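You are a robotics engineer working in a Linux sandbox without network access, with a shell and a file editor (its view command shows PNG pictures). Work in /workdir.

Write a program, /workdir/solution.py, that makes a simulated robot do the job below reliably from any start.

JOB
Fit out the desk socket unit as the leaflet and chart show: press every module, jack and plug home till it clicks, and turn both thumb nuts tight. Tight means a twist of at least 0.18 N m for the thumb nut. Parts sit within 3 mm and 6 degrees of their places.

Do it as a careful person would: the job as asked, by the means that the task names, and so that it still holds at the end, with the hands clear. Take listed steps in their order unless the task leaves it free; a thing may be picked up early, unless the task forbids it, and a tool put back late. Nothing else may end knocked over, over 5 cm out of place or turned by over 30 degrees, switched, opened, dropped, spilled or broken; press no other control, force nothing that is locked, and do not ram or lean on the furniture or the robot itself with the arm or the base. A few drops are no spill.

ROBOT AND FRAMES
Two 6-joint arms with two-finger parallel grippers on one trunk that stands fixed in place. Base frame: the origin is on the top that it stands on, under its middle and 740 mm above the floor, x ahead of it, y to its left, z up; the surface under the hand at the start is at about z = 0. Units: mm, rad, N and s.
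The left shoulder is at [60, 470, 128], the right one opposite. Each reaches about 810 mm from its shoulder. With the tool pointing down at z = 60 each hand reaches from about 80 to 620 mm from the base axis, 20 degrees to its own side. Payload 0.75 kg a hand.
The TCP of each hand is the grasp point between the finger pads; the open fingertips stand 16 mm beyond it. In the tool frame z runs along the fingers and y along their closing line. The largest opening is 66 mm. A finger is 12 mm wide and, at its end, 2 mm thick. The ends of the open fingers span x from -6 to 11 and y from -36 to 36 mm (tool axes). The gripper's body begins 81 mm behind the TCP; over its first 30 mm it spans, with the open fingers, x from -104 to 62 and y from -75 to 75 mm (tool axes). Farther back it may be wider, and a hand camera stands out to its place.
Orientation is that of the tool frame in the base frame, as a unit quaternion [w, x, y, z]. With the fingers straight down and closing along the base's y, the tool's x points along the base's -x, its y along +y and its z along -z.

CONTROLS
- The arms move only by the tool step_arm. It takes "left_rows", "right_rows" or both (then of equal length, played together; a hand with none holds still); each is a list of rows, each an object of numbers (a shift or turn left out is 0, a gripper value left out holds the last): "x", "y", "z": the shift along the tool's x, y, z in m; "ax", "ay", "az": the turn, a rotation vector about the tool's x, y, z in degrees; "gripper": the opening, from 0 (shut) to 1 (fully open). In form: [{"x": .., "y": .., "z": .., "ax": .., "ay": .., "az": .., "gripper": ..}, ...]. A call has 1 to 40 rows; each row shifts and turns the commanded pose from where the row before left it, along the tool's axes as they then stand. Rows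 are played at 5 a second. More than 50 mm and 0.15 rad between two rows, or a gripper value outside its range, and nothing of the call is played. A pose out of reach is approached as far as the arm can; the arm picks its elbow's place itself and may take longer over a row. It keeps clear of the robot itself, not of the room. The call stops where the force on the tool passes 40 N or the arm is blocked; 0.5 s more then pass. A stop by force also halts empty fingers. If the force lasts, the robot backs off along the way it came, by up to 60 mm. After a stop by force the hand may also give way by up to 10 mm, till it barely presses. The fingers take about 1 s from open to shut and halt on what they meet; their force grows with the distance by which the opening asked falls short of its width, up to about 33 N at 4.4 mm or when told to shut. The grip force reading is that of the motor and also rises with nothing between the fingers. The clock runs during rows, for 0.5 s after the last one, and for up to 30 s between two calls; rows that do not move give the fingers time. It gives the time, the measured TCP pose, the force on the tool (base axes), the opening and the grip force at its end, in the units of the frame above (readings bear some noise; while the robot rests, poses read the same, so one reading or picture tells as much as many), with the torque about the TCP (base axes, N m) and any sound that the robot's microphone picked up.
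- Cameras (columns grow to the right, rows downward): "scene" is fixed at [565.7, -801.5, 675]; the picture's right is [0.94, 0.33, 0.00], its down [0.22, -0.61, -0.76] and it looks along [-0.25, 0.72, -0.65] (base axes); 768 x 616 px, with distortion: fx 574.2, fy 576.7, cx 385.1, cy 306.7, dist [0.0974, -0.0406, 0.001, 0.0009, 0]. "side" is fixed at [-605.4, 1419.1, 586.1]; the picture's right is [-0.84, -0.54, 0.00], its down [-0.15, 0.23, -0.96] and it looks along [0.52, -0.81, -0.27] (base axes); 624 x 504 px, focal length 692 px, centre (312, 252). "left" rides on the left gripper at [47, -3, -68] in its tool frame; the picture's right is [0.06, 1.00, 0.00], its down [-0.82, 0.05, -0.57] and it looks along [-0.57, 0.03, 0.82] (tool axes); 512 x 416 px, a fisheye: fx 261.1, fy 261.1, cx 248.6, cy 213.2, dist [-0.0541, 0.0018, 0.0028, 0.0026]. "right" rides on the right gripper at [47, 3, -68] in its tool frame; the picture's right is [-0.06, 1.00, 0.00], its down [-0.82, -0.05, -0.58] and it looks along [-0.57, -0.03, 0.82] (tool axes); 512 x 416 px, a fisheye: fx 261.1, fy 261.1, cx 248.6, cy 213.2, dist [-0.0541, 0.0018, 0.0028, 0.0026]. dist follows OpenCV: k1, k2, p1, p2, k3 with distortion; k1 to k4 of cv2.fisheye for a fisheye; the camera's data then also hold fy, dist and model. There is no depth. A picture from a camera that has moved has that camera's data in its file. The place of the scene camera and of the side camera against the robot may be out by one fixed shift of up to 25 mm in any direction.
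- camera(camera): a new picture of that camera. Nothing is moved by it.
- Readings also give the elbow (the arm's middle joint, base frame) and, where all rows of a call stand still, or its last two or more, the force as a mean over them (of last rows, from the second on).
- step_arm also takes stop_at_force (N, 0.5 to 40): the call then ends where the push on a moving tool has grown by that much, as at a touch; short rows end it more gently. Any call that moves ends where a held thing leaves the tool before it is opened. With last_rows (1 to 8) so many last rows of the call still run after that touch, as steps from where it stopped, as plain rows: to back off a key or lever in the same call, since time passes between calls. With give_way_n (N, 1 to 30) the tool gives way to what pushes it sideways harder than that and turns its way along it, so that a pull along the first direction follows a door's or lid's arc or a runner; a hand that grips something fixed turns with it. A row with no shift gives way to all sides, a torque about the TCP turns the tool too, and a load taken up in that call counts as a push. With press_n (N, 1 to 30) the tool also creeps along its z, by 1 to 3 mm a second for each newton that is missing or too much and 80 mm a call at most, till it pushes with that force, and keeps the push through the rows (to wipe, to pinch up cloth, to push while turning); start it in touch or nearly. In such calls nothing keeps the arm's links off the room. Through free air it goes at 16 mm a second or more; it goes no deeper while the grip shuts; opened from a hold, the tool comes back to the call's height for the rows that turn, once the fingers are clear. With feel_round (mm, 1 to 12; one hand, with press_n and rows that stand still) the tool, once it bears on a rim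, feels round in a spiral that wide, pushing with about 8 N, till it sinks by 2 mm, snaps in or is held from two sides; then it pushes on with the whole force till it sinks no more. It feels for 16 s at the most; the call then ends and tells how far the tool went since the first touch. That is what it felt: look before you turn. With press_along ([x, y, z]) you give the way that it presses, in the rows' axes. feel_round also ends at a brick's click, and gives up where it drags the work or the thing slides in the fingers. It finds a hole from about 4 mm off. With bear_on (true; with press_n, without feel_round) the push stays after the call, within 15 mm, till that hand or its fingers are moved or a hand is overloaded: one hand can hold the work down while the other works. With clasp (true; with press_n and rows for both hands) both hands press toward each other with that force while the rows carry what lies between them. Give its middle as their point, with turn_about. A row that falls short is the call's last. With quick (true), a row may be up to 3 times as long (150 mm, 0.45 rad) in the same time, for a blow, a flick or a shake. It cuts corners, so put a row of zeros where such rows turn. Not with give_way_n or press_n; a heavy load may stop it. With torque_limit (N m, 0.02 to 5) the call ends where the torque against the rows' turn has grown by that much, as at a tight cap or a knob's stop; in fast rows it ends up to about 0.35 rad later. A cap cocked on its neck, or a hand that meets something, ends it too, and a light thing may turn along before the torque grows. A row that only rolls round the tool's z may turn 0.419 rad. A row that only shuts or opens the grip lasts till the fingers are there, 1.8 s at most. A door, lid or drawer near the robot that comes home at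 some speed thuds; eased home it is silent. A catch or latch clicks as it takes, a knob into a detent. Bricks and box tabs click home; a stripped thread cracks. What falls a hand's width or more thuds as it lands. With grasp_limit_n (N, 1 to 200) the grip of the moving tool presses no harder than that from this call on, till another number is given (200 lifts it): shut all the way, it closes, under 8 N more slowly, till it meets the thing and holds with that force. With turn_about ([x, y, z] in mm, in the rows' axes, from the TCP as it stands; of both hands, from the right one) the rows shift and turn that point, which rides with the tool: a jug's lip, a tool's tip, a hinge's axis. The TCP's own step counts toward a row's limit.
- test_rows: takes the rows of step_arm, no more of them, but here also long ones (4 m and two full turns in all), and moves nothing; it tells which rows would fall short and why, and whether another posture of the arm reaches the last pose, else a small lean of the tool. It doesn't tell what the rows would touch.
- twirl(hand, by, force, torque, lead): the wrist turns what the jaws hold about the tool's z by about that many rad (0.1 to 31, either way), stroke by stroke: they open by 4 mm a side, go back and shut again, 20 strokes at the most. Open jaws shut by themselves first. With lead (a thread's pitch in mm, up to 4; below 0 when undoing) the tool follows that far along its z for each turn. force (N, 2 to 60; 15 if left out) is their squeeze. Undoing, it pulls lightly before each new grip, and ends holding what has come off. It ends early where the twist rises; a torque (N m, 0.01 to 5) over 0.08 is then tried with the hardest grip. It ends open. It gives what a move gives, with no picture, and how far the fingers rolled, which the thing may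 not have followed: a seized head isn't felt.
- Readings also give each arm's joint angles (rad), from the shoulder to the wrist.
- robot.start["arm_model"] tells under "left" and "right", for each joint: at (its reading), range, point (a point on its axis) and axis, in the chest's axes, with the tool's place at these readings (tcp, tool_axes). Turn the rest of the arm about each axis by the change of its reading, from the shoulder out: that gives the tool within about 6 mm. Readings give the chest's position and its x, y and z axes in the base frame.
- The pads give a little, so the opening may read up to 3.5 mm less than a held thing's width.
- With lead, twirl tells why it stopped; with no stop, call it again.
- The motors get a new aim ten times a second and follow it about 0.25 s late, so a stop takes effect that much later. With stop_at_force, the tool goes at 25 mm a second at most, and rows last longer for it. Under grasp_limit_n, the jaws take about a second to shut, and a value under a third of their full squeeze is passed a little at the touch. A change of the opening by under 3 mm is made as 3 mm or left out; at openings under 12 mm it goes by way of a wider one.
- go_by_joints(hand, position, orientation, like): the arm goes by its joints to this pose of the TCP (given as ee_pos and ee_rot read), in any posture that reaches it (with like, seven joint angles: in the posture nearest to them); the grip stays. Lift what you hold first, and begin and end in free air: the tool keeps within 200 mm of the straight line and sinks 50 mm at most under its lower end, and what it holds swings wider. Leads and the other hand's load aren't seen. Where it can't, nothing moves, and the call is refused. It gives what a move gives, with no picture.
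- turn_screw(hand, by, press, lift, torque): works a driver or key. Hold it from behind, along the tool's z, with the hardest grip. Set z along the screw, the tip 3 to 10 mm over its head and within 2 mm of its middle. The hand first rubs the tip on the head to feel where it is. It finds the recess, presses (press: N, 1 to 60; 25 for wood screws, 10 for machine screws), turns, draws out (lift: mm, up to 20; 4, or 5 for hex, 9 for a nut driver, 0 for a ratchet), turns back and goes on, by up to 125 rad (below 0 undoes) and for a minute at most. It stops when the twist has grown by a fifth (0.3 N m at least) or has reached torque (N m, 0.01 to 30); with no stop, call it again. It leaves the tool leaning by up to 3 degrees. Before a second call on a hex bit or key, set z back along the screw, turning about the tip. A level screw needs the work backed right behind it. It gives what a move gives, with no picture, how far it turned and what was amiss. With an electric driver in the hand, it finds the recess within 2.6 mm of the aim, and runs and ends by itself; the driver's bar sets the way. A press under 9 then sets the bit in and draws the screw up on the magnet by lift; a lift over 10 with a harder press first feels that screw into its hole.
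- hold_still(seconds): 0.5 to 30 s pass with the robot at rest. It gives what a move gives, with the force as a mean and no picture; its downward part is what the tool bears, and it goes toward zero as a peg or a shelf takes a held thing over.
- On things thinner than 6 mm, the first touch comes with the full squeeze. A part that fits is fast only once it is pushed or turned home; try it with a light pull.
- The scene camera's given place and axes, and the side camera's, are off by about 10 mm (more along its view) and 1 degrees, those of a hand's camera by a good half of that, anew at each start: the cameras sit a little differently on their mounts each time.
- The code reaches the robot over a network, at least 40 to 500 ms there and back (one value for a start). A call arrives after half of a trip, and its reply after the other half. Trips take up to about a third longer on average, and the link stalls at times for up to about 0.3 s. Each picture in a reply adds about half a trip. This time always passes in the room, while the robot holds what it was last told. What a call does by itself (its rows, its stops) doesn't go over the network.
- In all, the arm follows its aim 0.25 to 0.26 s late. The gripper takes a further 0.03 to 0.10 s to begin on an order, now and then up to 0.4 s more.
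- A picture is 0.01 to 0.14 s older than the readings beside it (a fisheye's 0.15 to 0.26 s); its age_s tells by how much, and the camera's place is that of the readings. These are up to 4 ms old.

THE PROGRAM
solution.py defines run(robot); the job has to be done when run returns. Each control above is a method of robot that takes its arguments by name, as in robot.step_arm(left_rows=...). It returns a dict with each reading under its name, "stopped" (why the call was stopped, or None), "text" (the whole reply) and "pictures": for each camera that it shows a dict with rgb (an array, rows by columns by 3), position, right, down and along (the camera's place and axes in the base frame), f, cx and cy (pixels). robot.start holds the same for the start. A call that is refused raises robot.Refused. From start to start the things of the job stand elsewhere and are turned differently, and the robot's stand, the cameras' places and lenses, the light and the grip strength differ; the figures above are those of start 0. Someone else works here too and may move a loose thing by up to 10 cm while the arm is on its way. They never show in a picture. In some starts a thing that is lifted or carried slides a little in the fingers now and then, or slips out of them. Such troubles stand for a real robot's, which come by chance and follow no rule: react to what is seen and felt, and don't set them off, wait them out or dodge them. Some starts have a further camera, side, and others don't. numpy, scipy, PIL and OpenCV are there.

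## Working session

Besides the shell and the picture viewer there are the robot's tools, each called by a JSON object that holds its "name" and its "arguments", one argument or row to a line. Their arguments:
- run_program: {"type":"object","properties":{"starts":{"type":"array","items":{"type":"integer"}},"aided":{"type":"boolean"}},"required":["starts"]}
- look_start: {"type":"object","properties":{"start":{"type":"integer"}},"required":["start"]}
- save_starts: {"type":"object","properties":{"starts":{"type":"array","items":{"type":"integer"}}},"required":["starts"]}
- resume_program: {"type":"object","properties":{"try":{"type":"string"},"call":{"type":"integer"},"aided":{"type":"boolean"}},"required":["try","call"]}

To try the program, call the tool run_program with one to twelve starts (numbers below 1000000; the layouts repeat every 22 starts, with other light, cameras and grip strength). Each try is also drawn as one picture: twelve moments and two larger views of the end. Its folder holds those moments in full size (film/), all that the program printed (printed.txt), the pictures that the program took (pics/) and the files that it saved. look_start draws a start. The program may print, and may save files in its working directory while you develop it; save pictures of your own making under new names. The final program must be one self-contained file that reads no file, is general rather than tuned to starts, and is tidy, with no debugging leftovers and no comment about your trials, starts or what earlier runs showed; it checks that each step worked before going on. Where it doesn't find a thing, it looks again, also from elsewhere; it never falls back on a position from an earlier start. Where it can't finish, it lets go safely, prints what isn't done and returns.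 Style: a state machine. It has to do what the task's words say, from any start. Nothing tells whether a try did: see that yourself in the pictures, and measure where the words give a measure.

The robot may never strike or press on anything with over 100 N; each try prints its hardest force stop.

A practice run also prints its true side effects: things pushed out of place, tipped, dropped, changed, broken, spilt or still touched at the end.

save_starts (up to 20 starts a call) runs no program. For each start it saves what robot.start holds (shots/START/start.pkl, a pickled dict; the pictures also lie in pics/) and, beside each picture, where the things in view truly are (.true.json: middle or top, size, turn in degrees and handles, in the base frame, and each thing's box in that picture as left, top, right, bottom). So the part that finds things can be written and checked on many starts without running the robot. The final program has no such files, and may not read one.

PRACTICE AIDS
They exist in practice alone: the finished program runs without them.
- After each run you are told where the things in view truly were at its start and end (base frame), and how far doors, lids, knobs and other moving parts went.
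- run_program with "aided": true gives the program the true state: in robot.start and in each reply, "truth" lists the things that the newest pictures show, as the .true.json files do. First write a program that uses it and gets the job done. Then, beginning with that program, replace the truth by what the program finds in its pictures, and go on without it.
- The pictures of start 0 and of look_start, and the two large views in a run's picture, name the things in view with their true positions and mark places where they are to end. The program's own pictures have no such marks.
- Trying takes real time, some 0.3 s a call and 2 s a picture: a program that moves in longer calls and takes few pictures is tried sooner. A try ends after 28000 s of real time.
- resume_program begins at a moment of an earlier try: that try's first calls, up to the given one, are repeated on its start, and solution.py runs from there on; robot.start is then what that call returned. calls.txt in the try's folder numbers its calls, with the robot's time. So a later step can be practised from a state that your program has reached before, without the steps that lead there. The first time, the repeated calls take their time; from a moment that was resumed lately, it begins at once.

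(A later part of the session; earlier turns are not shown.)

View /workdir/v/a.png

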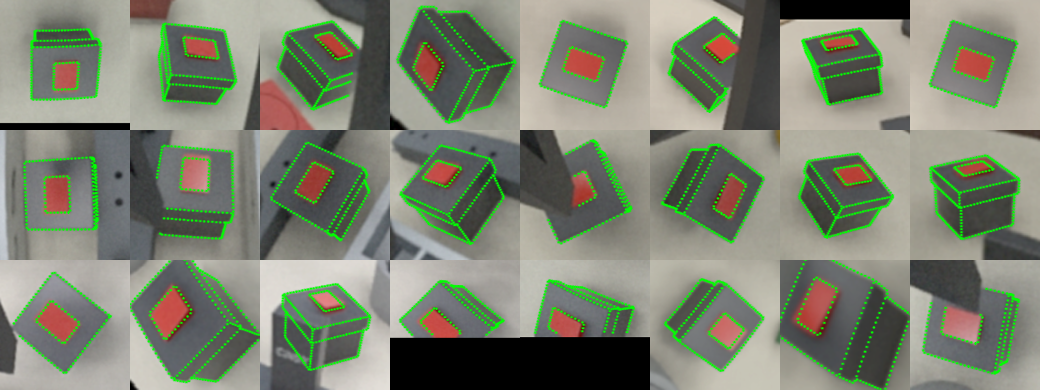

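```bash
cd /workdir; wc -l src/*.py exp/*.py old/*.py solution.py; ls runs | tail -15
```

```text
    95 src/a_geom.py
   386 src/b_vision.py
   155 src/c_arm.py
   213 src/d_things.py
    50 src/e_parts.py
   151 src/e_rcontrol.py
   102 src/f_room.py
   103 src/g_move.py
   234 src/h_find.py
    33 src/h_survey.py
    30 exp/ba.py
    87 exp/base.py
    36 exp/cal.py
    22 exp/data.py
    18 exp/dbg.py
    28 exp/det.py
    63 exp/fing.py
    55 exp/fix.py
    16 exp/fix2.py
    15 exp/fix3.py
    38 exp/kin.py
   164 exp/lab.py
    41 exp/lib.py
    58 exp/parts.py
    26 exp/parts2.py
    25 exp/reach.py
    17 exp/sv.py
    33 exp/vz.py
   164 old/lab.py
    35 old/lib.py
    30 solution.py
  2523 total
020_start0
021_start0
022_start0
023_start0
024_start0
025_start1
025_start5
026_start10
026_start2
026_start25
026_start28
026_start30
026_start35
026_start4
026_start7
```

```bash
cd /workdir; cat src/a_geom.py src/b_vision.py
```

```text
import itertools
import math

import cv2
import numpy as np

HANDS = ("left", "right")
EX, EY, EZ = np.eye(3)
norm = np.linalg.norm
rad = np.radians


# ---------------------------------------------------------------- poses (4 x 4, millimetres; also stacks of them)

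def rot(axis, angle):
    R = np.zeros(np.shape(angle) + (3, 3))
    i, j = (axis + 1) % 3, (axis + 2) % 3
    R[..., axis, axis] = 1
    R[..., i, i] = R[..., j, j] = np.cos(angle)
    R[..., j, i] = np.sin(angle)
    R[..., i, j] = -R[..., j, i]
    return R


def rot_x(angle):
    return rot(0, angle)


def rot_y(angle):
    return rot(1, angle)


def rot_z(angle):
    return rot(2, angle)


def exp_rot(v):
    return cv2.Rodrigues(np.asarray(v, float))[0]


def log_rot(R):
    axis = np.array([R[2, 1] - R[1, 2], R[0, 2] - R[2, 0], R[1, 0] - R[0, 1]]) / 2
    cosine = (np.trace(R) - 1) / 2
    if cosine < -0.999:
        return cv2.Rodrigues(np.ascontiguousarray(R))[0].ravel()
    return unit(axis) * math.atan2(norm(axis), cosine)


def pose(p=(0, 0, 0), R=np.eye(3)):
    T = np.zeros(np.broadcast_shapes(np.shape(p)[:-1], R.shape[:-2]) + (4, 4))
    T[..., :3, :3], T[..., :3, 3], T[..., 3, 3] = R, p, 1
    return T


def inv(T):
    R = np.swapaxes(T[..., :3, :3], -1, -2)
    return pose(-(R @ T[..., :3, 3:])[..., 0], R)


def apply(T, P):
    """Many points by one pose, or one point by many poses."""
    if T.ndim > 2:
        return T[..., :3, :3] @ np.asarray(P, float) + T[..., :3, 3]
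    return np.asarray(P, float) @ T[:3, :3].T + T[:3, 3]


def shifted(T, d):
    return pose(T[..., :3, 3] + d, T[..., :3, :3])


def nudged(T, x):
    """T shifted by x[:3] and turned about its own origin by x[3:], both in the outer axes."""
    return pose(T[:3, 3] + x[:3], exp_rot(x[3:]) @ T[:3, :3])


def difference(A, B):
    """The nudge that takes B to A."""
    return np.r_[A[:3, 3] - B[:3, 3], log_rot(A[:3, :3] @ B[:3, :3].T)]


def unit(v):
    v = np.asarray(v, float)
    return v / (norm(v, axis=-1, keepdims=True) + 1e-12)


def angle_to(direction, axis):
    """Degrees between unit vectors and an axis."""
    return np.degrees(np.arccos(np.clip(direction @ axis, -1, 1)))


def circle_steps(degrees):
    return rad(np.arange(0, 360, degrees))


DOWN = np.diag([-1.0, 1.0, -1.0])


# ---------------------------------------------------------------- pictures

TONES = 100
FAINT = 0.045


class View:
    """One picture, in logarithmic tones, with its lens. T is the camera's pose (x right, y down, z along)."""

    def __init__(self, picture):
        self.height, self.width = picture["rgb"].shape[:2]
        self.focal = np.array([picture["f"], picture.get("fy", picture["f"])], float)
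        self.centre = np.array([picture["cx"], picture["cy"]], float)
        self.dist = np.array(picture.get("dist", np.zeros(5)), float)
        self.fisheye = picture.get("model") == "fisheye"
        u, _, vt = np.linalg.svd(np.array([picture["right"], picture["down"], picture["along"]], float).T)
        self.T = pose(picture["position"], u @ vt)
        tone = cv2.GaussianBlur(np.log1p(picture["rgb"].astype(np.float32) / 24), (0, 0), 0.6)
        self.tone = np.round(tone * TONES).astype(np.uint8)
        self.maps = None
        self.free = np.zeros((self.height, self.width), np.uint8)
        self.free[3:-3, 3:-3] = 1
        if self.fisheye:
            y, x = np.ogrid[:self.height, :self.width]
            self.free[np.hypot(x - self.centre[0], y - self.centre[1]) > 262] = 0

    def pixels(self, P):
        """Pixels of points given in the camera's axes."""
        k = self.dist
        if self.fisheye:
            r = np.hypot(P[..., 0], P[..., 1]) + 1e-9
            t = np.arctan2(r, P[..., 2])
            s = np.minimum(t * t, 2.0)
            xy = P[..., :2] * (t * (1 + s * (k[0] + s * (k[1] + s * (k[2] + s * k[3])))) / r)[..., None]
        else:
            xy = P[..., :2] / np.maximum(P[..., 2:], 1.0)
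            x, y = xy[..., 0], xy[..., 1]
            s = np.minimum(x * x + y * y, 1.2)
            gain = 1 + s * (k[0] + s * (k[1] + s * k[4]))
            xy = np.stack([x * gain + 2 * k[2] * x * y + k[3] * (s + 2 * x * x),
                           y * gain + 2 * k[3] * x * y + k[2] * (s + 2 * y * y)], -1)
        return xy * self.focal + self.centre

    def project(self, P):
        return self.pixels((np.asarray(P, float) - self.T[:3, 3]) @ self.T[:3, :3])

    def rays(self, uv):
        """Unit rays through pixels, in the outer axes."""
        uv = np.asarray(uv, float).reshape(-1, 1, 2)
        K = np.array([[self.focal[0], 0, self.centre[0]], [0, self.focal[1], self.centre[1]], [0, 0, 1]])
        undo = cv2.fisheye.undistortPoints if self.fisheye else cv2.undistortPoints
        xy = undo(uv, K, self.dist).reshape(-1, 2)
        return unit(np.c_[xy, np.ones(len(xy))]) @ self.T[:3, :3].T

    def on_plane(self, uv, z):
        d = self.rays(uv)
        return self.T[:3, 3] + d * ((z - self.T[2, 3]) / np.minimum(d[:, 2], -1e-3))[:, None]

    def is_free(self, uv):
        u = np.clip(uv[..., 0] + 0.5, 0, self.width - 1).astype(int)
        v = np.clip(uv[..., 1] + 0.5, 0, self.height - 1).astype(int)
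        return self.free[v, u] > 0


def sample(image, uv):
    """Bilinear values of an image at pixels of any array shape."""
    flat = np.asarray(uv, np.float32).reshape(-1, 2)
    n = len(flat)
    padded = np.zeros((-(-max(n, 1) // 256) * 256, 2), np.float32)
    padded[:n] = flat
    out = cv2.remap(image, padded.reshape(-1, 256, 2), None, cv2.INTER_LINEAR, borderMode=cv2.BORDER_REPLICATE)
    return out.reshape(len(padded), -1)[:n].reshape(uv.shape[:-1] + image.shape[2:]).astype(np.float32)


# ---------------------------------------------------------------- shapes

SHARP, CONTOUR, CREASE = range(3)


def box_corners(boxes):
    return np.stack([boxes[:, pick, (0, 1, 2)] for pick in np.ndindex(2, 2, 2)], 1)


class Shape:
    """A rigid thing: points on its edges for finding it, and boxes that fill it.

    A sharp edge shows when either of its faces does, a contour when just one does, a crease when both do."""

    def __init__(self, pitch):
        self.pitch = pitch
        self.rows, self.boxes, self.cores = [], [], []
        self.face, self.marked, self.rocker = None, None, False

    def edge(self, a, b, n1, n2=None, weight=1.0, style=SHARP):
        a, b = np.array(a, float), np.array(b, float)
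        n = max(1, round(norm(b - a) / self.pitch))
        for i in range(n):
            self.rows.append(np.r_[a + (b - a) * (i + 0.5) / n, unit(b - a), n1, n1 if n2 is None else n2, weight, style])

    def solid(self, lo, hi, inset=0.2):
        self.boxes.append(np.array([lo, hi], float))
        self.cores.append(self.boxes[-1] + [[inset], [-inset]])

    def box(self, lo, hi, skip=(), solid=True, radius=0.0, weight=1.0):
        """A box with its twelve edges, less those of the faces named in skip (as "-z")."""
        corners = np.array([lo, hi], float) + [[radius], [-radius]]
        for axis in range(3):
            i, j = [k for k in range(3) if k != axis]
            for si, sj in ((0, 0), (0, 1), (1, 0), (1, 1)):
                if "-+"[si] + "xyz"[i] in skip or "-+"[sj] + "xyz"[j] in skip:
                    continue
                ends = corners.copy()
                ends[:, i], ends[:, j] = corners[si, i], corners[sj, j]
                n1, n2 = np.eye(3)[i] * (2 * si - 1), np.eye(3)[j] * (2 * sj - 1)
                if not radius:
                    self.edge(*ends, n1, n2, weight)
                    continue
                fan = [n1 * math.cos(a) + n2 * math.sin(a) for a in np.linspace(0, math.pi / 2, 7)]
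                for k in (1, 3, 5):
                    self.edge(*(ends + radius * fan[k]), fan[k - 1], fan[k + 1], weight, CONTOUR)
                self.edge(*(ends + radius * fan[3]), n1, n2, weight * 0.3, CREASE)
        if solid:
            self.solid(lo, hi, 0.2 + 0.33 * radius)

    def block(self, sx, sy, z0, z1, **options):
        self.box((-sx / 2, -sy / 2, z0), (sx / 2, sy / 2, z1), **options)

    def outline(self, points, normal, weight=1.0):
        for a, b in zip(points, np.roll(points, -1, axis=0)):
            self.edge(a, b, normal, weight=weight)

    def rectangle(self, x, y, z, sx, sy, weight=1.0, up=1):
        self.outline([(x + i * sx / 2, y + j * sy / 2, z) for i, j in ((-1, -1), (1, -1), (1, 1), (-1, 1))], EZ * up, weight)

    def circle(self, x, y, z, diameter, weight=1.0, up=1, rim=False):
        n = max(12, round(math.pi * diameter / self.pitch))
        for a in (np.arange(n) + 0.5) * 2 * math.pi / n:
            out = rot_z(a)[:, 0]
            self.rows.append(np.r_[np.array([x, y, z]) + out * diameter / 2, np.cross(EZ, out), EZ * up,
                                   out if rim else EZ * up, weight, SHARP])

    def cylinder(self, x, y, z0, z1, diameter, rims=(1, -1), weight=1.0):
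        for up in rims:
            self.circle(x, y, z1 if up > 0 else z0, diameter, weight, up, rim=True)
        step = 2 * math.pi / (24 if diameter > 10 else 12)
        for a in np.arange(0, 2 * math.pi - 1e-6, step):
            p = np.array([x, y, 0]) + rot_z(a)[:, 0] * diameter / 2
            self.edge(p + EZ * z0, p + EZ * z1, rot_z(a - step / 2)[:, 0], rot_z(a + step / 2)[:, 0], weight, CONTOUR)
        for a in (0.25, 0.6, 0.97, 1.32) if diameter > 10 else (0.785,):
            u, v = math.cos(a) * diameter / 2, math.sin(a) * diameter / 2
            self.solid((x - u, y - v, z0), (x + u, y + v, z1))

    def done(self):
        rows = np.array(self.rows)
        self.points, self.tangents, self.n1, self.n2 = (rows[:, i:i + 3].copy() for i in (0, 3, 6, 9))
        self.weights, self.styles = rows[:, 12].copy(), rows[:, 13].astype(int)
        self.boxes, self.cores = np.array(self.boxes), np.array(self.cores)
        self.lo, self.hi = self.boxes[:, 0].min(0), self.boxes[:, 1].max(0)
        self.middle, self.radius = (self.lo + self.hi) / 2, norm(self.hi - self.lo) / 2
        self.corners = box_corners(self.boxes).reshape(-1, 3)
        sizes = self.boxes[:, 1] - self.boxes[:, 0]
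        pick = np.searchsorted(np.cumsum(sizes.prod(1)), (np.arange(60) + 0.5) / 60 * sizes.prod(1).sum())
        scatter = np.outer(np.arange(60), (0.8192, 0.6710, 0.5497)) % 1 - 0.5
        self.inner = self.boxes.mean(1)[pick] + scatter * np.maximum(sizes[pick] - 3, 0)
        del self.rows
        return self

    def facing(self, eye):
        """Which edge points are turned to an eye given in the shape's axes."""
        d = unit(eye - self.points)
        c1, c2 = (d * self.n1).sum(1), (d * self.n2).sum(1)
        return np.choose(self.styles, [np.maximum(c1, c2) > 0.08, (c1 > 0) != (c2 > 0), np.minimum(c1, c2) > 0.15])


def shaded(eye, points, boxes):
    """Which points have one of the boxes between them and the eye (all in the same axes)."""
    if not len(points):
        return np.zeros(0, bool)
    d = (points - eye).astype(np.float32)
    d[np.abs(d) < 1e-6] = 1e-6
    near, far = np.zeros((len(points), len(boxes)), np.float32), np.ones((len(points), len(boxes)), np.float32)
    lo, hi = (boxes[:, 0] - eye).astype(np.float32), (boxes[:, 1] - eye).astype(np.float32)
    for k in range(3):
        t0, t1 = lo[:, k] / d[:, k:k + 1], hi[:, k] / d[:, k:k + 1]
        near, far = np.maximum(near, np.minimum(t0, t1)), np.minimum(far, np.maximum(t0, t1))
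    return (near < far).any(1)


def in_sight(view, points, others):
    """Those of the other things, given as (shape, pose), that are near the lines from the camera to the points."""
    if not len(points) or not others:
        return []
    middle, eye = points.mean(0), view.T[:3, 3]
    line = middle - eye
    centres = np.array([T[:3, :3] @ shape.middle + T[:3, 3] for shape, T in others]) - eye
    off = norm(centres - np.clip(centres @ line / (line @ line), 0, 1)[:, None] * line, axis=1) - norm(points - middle, axis=1).max()
    return [other for other, distance in zip(others, off) if distance < other[0].radius]


def hidden(view, points, others):
    """Which points lie behind one of the other things."""
    out = np.zeros(len(points), bool)
    for shape, T in in_sight(view, points, others):
        back = inv(T)
        eye, local = apply(back, view.T[:3, 3]), apply(back, points)
        maybe = np.flatnonzero(shaded(eye, local, np.array([[shape.lo - 1, shape.hi + 1]])))
        out[maybe] |= shaded(eye, local[maybe], shape.cores)
    return out


def seen_points(view, shape, T, others=(), most=600):
    """Indices of the edge points of a shape at T that the view shows."""
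    eye = apply(inv(T), view.T[:3, 3])
    index = np.flatnonzero(shape.facing(eye))
    index = index[view.is_free(view.project(apply(T, shape.points[index])))]
    if len(index) > most:
        index = index[np.linspace(0, len(index) - 1, most).astype(int)]
    index = index[~shaded(eye, shape.points[index], shape.cores)]
    return index[~hidden(view, apply(T, shape.points[index]), others)]


# ---------------------------------------------------------------- fitting a shape to the edges of pictures

class Edges:
    """The steps of brightness that a view has across the edges of a shape at one pose."""

    def __init__(self, view, shape, T, index, reach):
        self.view = view
        local = shape.points[index]
        P = apply(T, local)
        uv = view.project(P)
        along = view.project(P + shape.tangents[index] @ T[:3, :3].T * 0.2) - uv
        length = norm(along, axis=1)
        along /= length[:, None] + 1e-9
        self.local, self.uv, self.across = local, uv, along[:, ::-1] * (1, -1)
        self.weight = shape.weights[index] * np.minimum(length * 5 * shape.pitch / 2, 1.0)
        self.index = index
        half = int(math.ceil(reach / 0.75)) + 2
        steps = np.arange(-half, half + 1) * 0.75
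        grid = uv[:, None] + self.across[:, None] * steps[:, None]
        profile = sum(sample(view.tone, grid + along[:, None] * s) for s in (-1.2, 0, 1.2)) / (3 * TONES)
        slope = norm(profile[:, 2:] - profile[:, :-2], axis=2) * (view.is_free(grid[:, 1:-1]))
        a, b, c = slope[:, :-2], slope[:, 1:-1], slope[:, 2:]
        peak = np.where((b > a) & (b >= c) & (a > 0) & (c > 0), b, 0)
        offset = steps[2:-2] + 0.75 * np.clip(0.5 * (a - c) / np.minimum(a - 2 * b + c, -1e-6), -0.5, 0.5)
        best = np.argsort(-peak, axis=1)[:, :4]
        self.offset = np.take_along_axis(offset, best, 1)
        strength = np.take_along_axis(peak, best, 1) ** 2
        self.strength = strength / (strength + FAINT ** 2)

    def misfit(self, T, spread):
        """For each point: the way to the likeliest step (pixels), how sure that is, and the pixels' gradient."""
        P = apply(T, self.local)
        uv = self.view.project(P)
        gap = self.offset - ((uv - self.uv) * self.across).sum(1)[:, None]
        trust = self.strength / (1 + (gap / spread) ** 2) ** 2
        pick = trust.argmax(1)[:, None]
        gradient = ((self.view.project(P + np.eye(3)[:, None] * 0.1) - uv) * self.across).sum(2).T * 10
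        return np.take_along_axis(gap, pick, 1)[:, 0], np.take_along_axis(trust, pick, 1)[:, 0], gradient, P


class Fit:
    """A fitted pose with its score (0 to 1), the weight of edge seen and the information in the pictures."""

    def __init__(self, T, score=0.0, seen=0.0, information=None):
        self.T, self.score, self.seen, self.information, self.merit = T, score, seen, information, 0.0


def fit_shape(views, shape, T, firmness, others=(), reaches=(6, 3, 2), anchor=None, most=600):
    """Move a shape from T until its edges lie on those of the views.

    firmness is the information (6 x 6, for a nudge of the pose) that ties it to anchor."""
    anchor = T if anchor is None else anchor
    fit = Fit(T)
    for reach in reaches:
        sets = [Edges(v, shape, T, seen_points(v, shape, T, others, most), reach) for v in views]
        sets = [e for e in sets if len(e.local) > 5]
        if not sets:
            return Fit(T)
        for spread in (reach * 0.7, reach * 0.5, max(reach * 0.35, 0.8)):
            H, g, hit, total = np.zeros((6, 6)), np.zeros(6), 0.0, 0.0
            for edges in sets:
                gap, trust, gradient, P = edges.misfit(T, spread)
                J = np.c_[gradient, np.cross(P - T[:3, 3], gradient)]
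                w = trust * edges.weight / max(spread, 1.0) ** 2
                H += J.T @ (J * w[:, None])
                g += J.T @ (gap * w)
                hit, total = hit + (trust * edges.weight).sum(), total + edges.weight.sum()
            T = nudged(T, np.linalg.solve(H + firmness, g + firmness @ difference(anchor, T)))
        fit = Fit(T, hit / max(total, 1e-6), total, H)
    return fit


def firm(shift, turn, R=None):
    """Information for standard deviations in mm and degrees along the axes R."""
    sd = np.r_[np.broadcast_to(shift, 3), np.radians(np.broadcast_to(turn, 3))]
    both = np.kron(np.eye(2), np.eye(3) if R is None else R)
    return both @ np.diag(1 / sd ** 2) @ both.T


# ---------------------------------------------------------------- searching for a shape

def edge_maps(view):
    """For eight directions, how much of an edge runs that way near each pixel of the picture at half size."""
    if view.maps is None:
        gx, gy = (cv2.Sobel(view.tone, cv2.CV_32F, i, 1 - i, scale=0.19 / TONES) for i in (1, 0))
        xx, yy, xy = (gx * gx).sum(2), (gy * gy).sum(2), (gx * gy).sum(2)
        power = xx + yy
        level = power / (power + (1.3 * FAINT) ** 2) * view.free
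        c, s = (xx - yy) / (power + 1e-9), 2 * xy / (power + 1e-9)
        maps = [cv2.GaussianBlur(level * (np.maximum(c * math.cos(a) + s * math.sin(a), 0) ** 2 - 0.15), (0, 0), 1.2)[::2, ::2]
                for a in circle_steps(45)]
        view.maps = np.clip(np.array(maps) * 127, -127, 127).astype(np.int8)
    return view.maps


def scan(views, shape, T, shifts, others=(), most=70):
    """How well a shape's outline lies on the edges of the views at each of many shifts from T."""
    scores, total = np.zeros(len(shifts)), 1e-6
    for view in views:
        maps, index = edge_maps(view), seen_points(view, shape, T, others, most)
        P = apply(T, shape.points[index])
        along = view.project(P + shape.tangents[index] @ T[:3, :3].T * 0.2) - view.project(P)
        weight = shape.weights[index] * np.minimum(norm(along, axis=1) * 2.5 * shape.pitch, 1.0)
        way = np.round(np.arctan2(-along[:, 0], along[:, 1]) / (math.pi / 8)).astype(int) % 8
        local, moves = (a.astype(np.float32) for a in (apply(inv(view.T), P), shifts @ view.T[:3, :3]))
        for i in range(0, len(shifts), 400):
            uv = (view.pixels(local + moves[i:i + 400, None]) / 2 + 0.5).astype(int)
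            scores[i:i + 400] += maps[way, np.clip(uv[..., 1], 0, maps.shape[1] - 1), np.clip(uv[..., 0], 0, maps.shape[2] - 1)] @ weight
        total += 127 * weight.sum()
    return scores / total


def level_shifts(reach, step, reach_y=None):
    xs, ys = (np.arange(-(r // step), r // step + 1) * step for r in (reach, reach_y or reach))
    return np.stack(np.meshgrid(xs, ys, [0.0]), -1).reshape(-1, 3)


def best_starts(views, shape, poses, shifts, count, others=(), most=70, apart=4.0):
    """The few poses, unlike each other, that the scans of the given ones rate best."""
    rated = []
    for T in poses:
        scores = scan(views, shape, T, shifts, others, most)
        rated += [(scores[i], shifted(T, shifts[i])) for i in np.argsort(-scores)[:1 + len(shifts) // 100]]
    starts = []
    for _, T in sorted(rated, key=lambda r: -r[0]):
        if len(starts) < count and all(np.abs(apply(T, shape.corners) - apply(S, shape.corners)).max() > apart for S in starts):
            starts.append(T)
    return starts


def best_fit(views, shape, starts, firmness, others=(), **options):
    return max((fit_shape(views, shape, T, firmness, others, **options) for T in starts), key=lambda fit: fit.score)


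def turned(T, point, degrees):
    """T turned about the upright through a point, by each of some angles."""
    return pose(point, rot_z(rad(degrees))) @ pose(-np.asarray(point)) @ T


# ---------------------------------------------------------------- colours

# Red less green, blue less green and brightness, in logarithmic tones against the table's: each a mean and a spread.
COLOURS = {"table": ((0, 0, -0.1), (0.025, 0.028, 0.35)), "white": ((-0.035, 0.08, 0.12), (0.025, 0.03, 0.25)),
           "grey": ((-0.06, 0.125, -0.25), (0.025, 0.03, 0.25)), "black": ((-0.04, 0.1, -0.95), (0.03, 0.045, 0.35)),
           "red": ((0.66, 0.05, -0.6), (0.18, 0.06, 0.3)), "yellow": ((0.14, -0.62, -0.15), (0.07, 0.24, 0.3)),
           "orange": ((0.46, -0.35, -0.3), (0.08, 0.16, 0.28)), "green": ((-0.5, -0.24, -0.48), (0.19, 0.12, 0.3)),
           "purple": ((0.21, 0.6, -0.32), (0.07, 0.16, 0.28))}
NEUTRAL = ("white", "grey", "black")


def tints(view, uv):
    tone = sample(view.tone, uv) / TONES
    return np.stack([tone[..., 0] - tone[..., 1], tone[..., 2] - tone[..., 1], tone.mean(-1)], -1)


def colour_shares(view, uv):
    """For pixels, how likely each colour is: a dict of arrays."""
    tint = tints(view, uv) - view.table
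    odds = {name: np.exp(-0.5 * (((tint - mean) / spread) ** 2).sum(-1)) for name, (mean, spread) in COLOURS.items()}
    total = sum(odds.values()) + 0.003
    shares = {name: value / total for name, value in odds.items()}
    plain = sum(shares[name] for name in NEUTRAL)
    return {name: 0.45 * plain + 0.55 * share if name in NEUTRAL else share for name, share in shares.items()}
```

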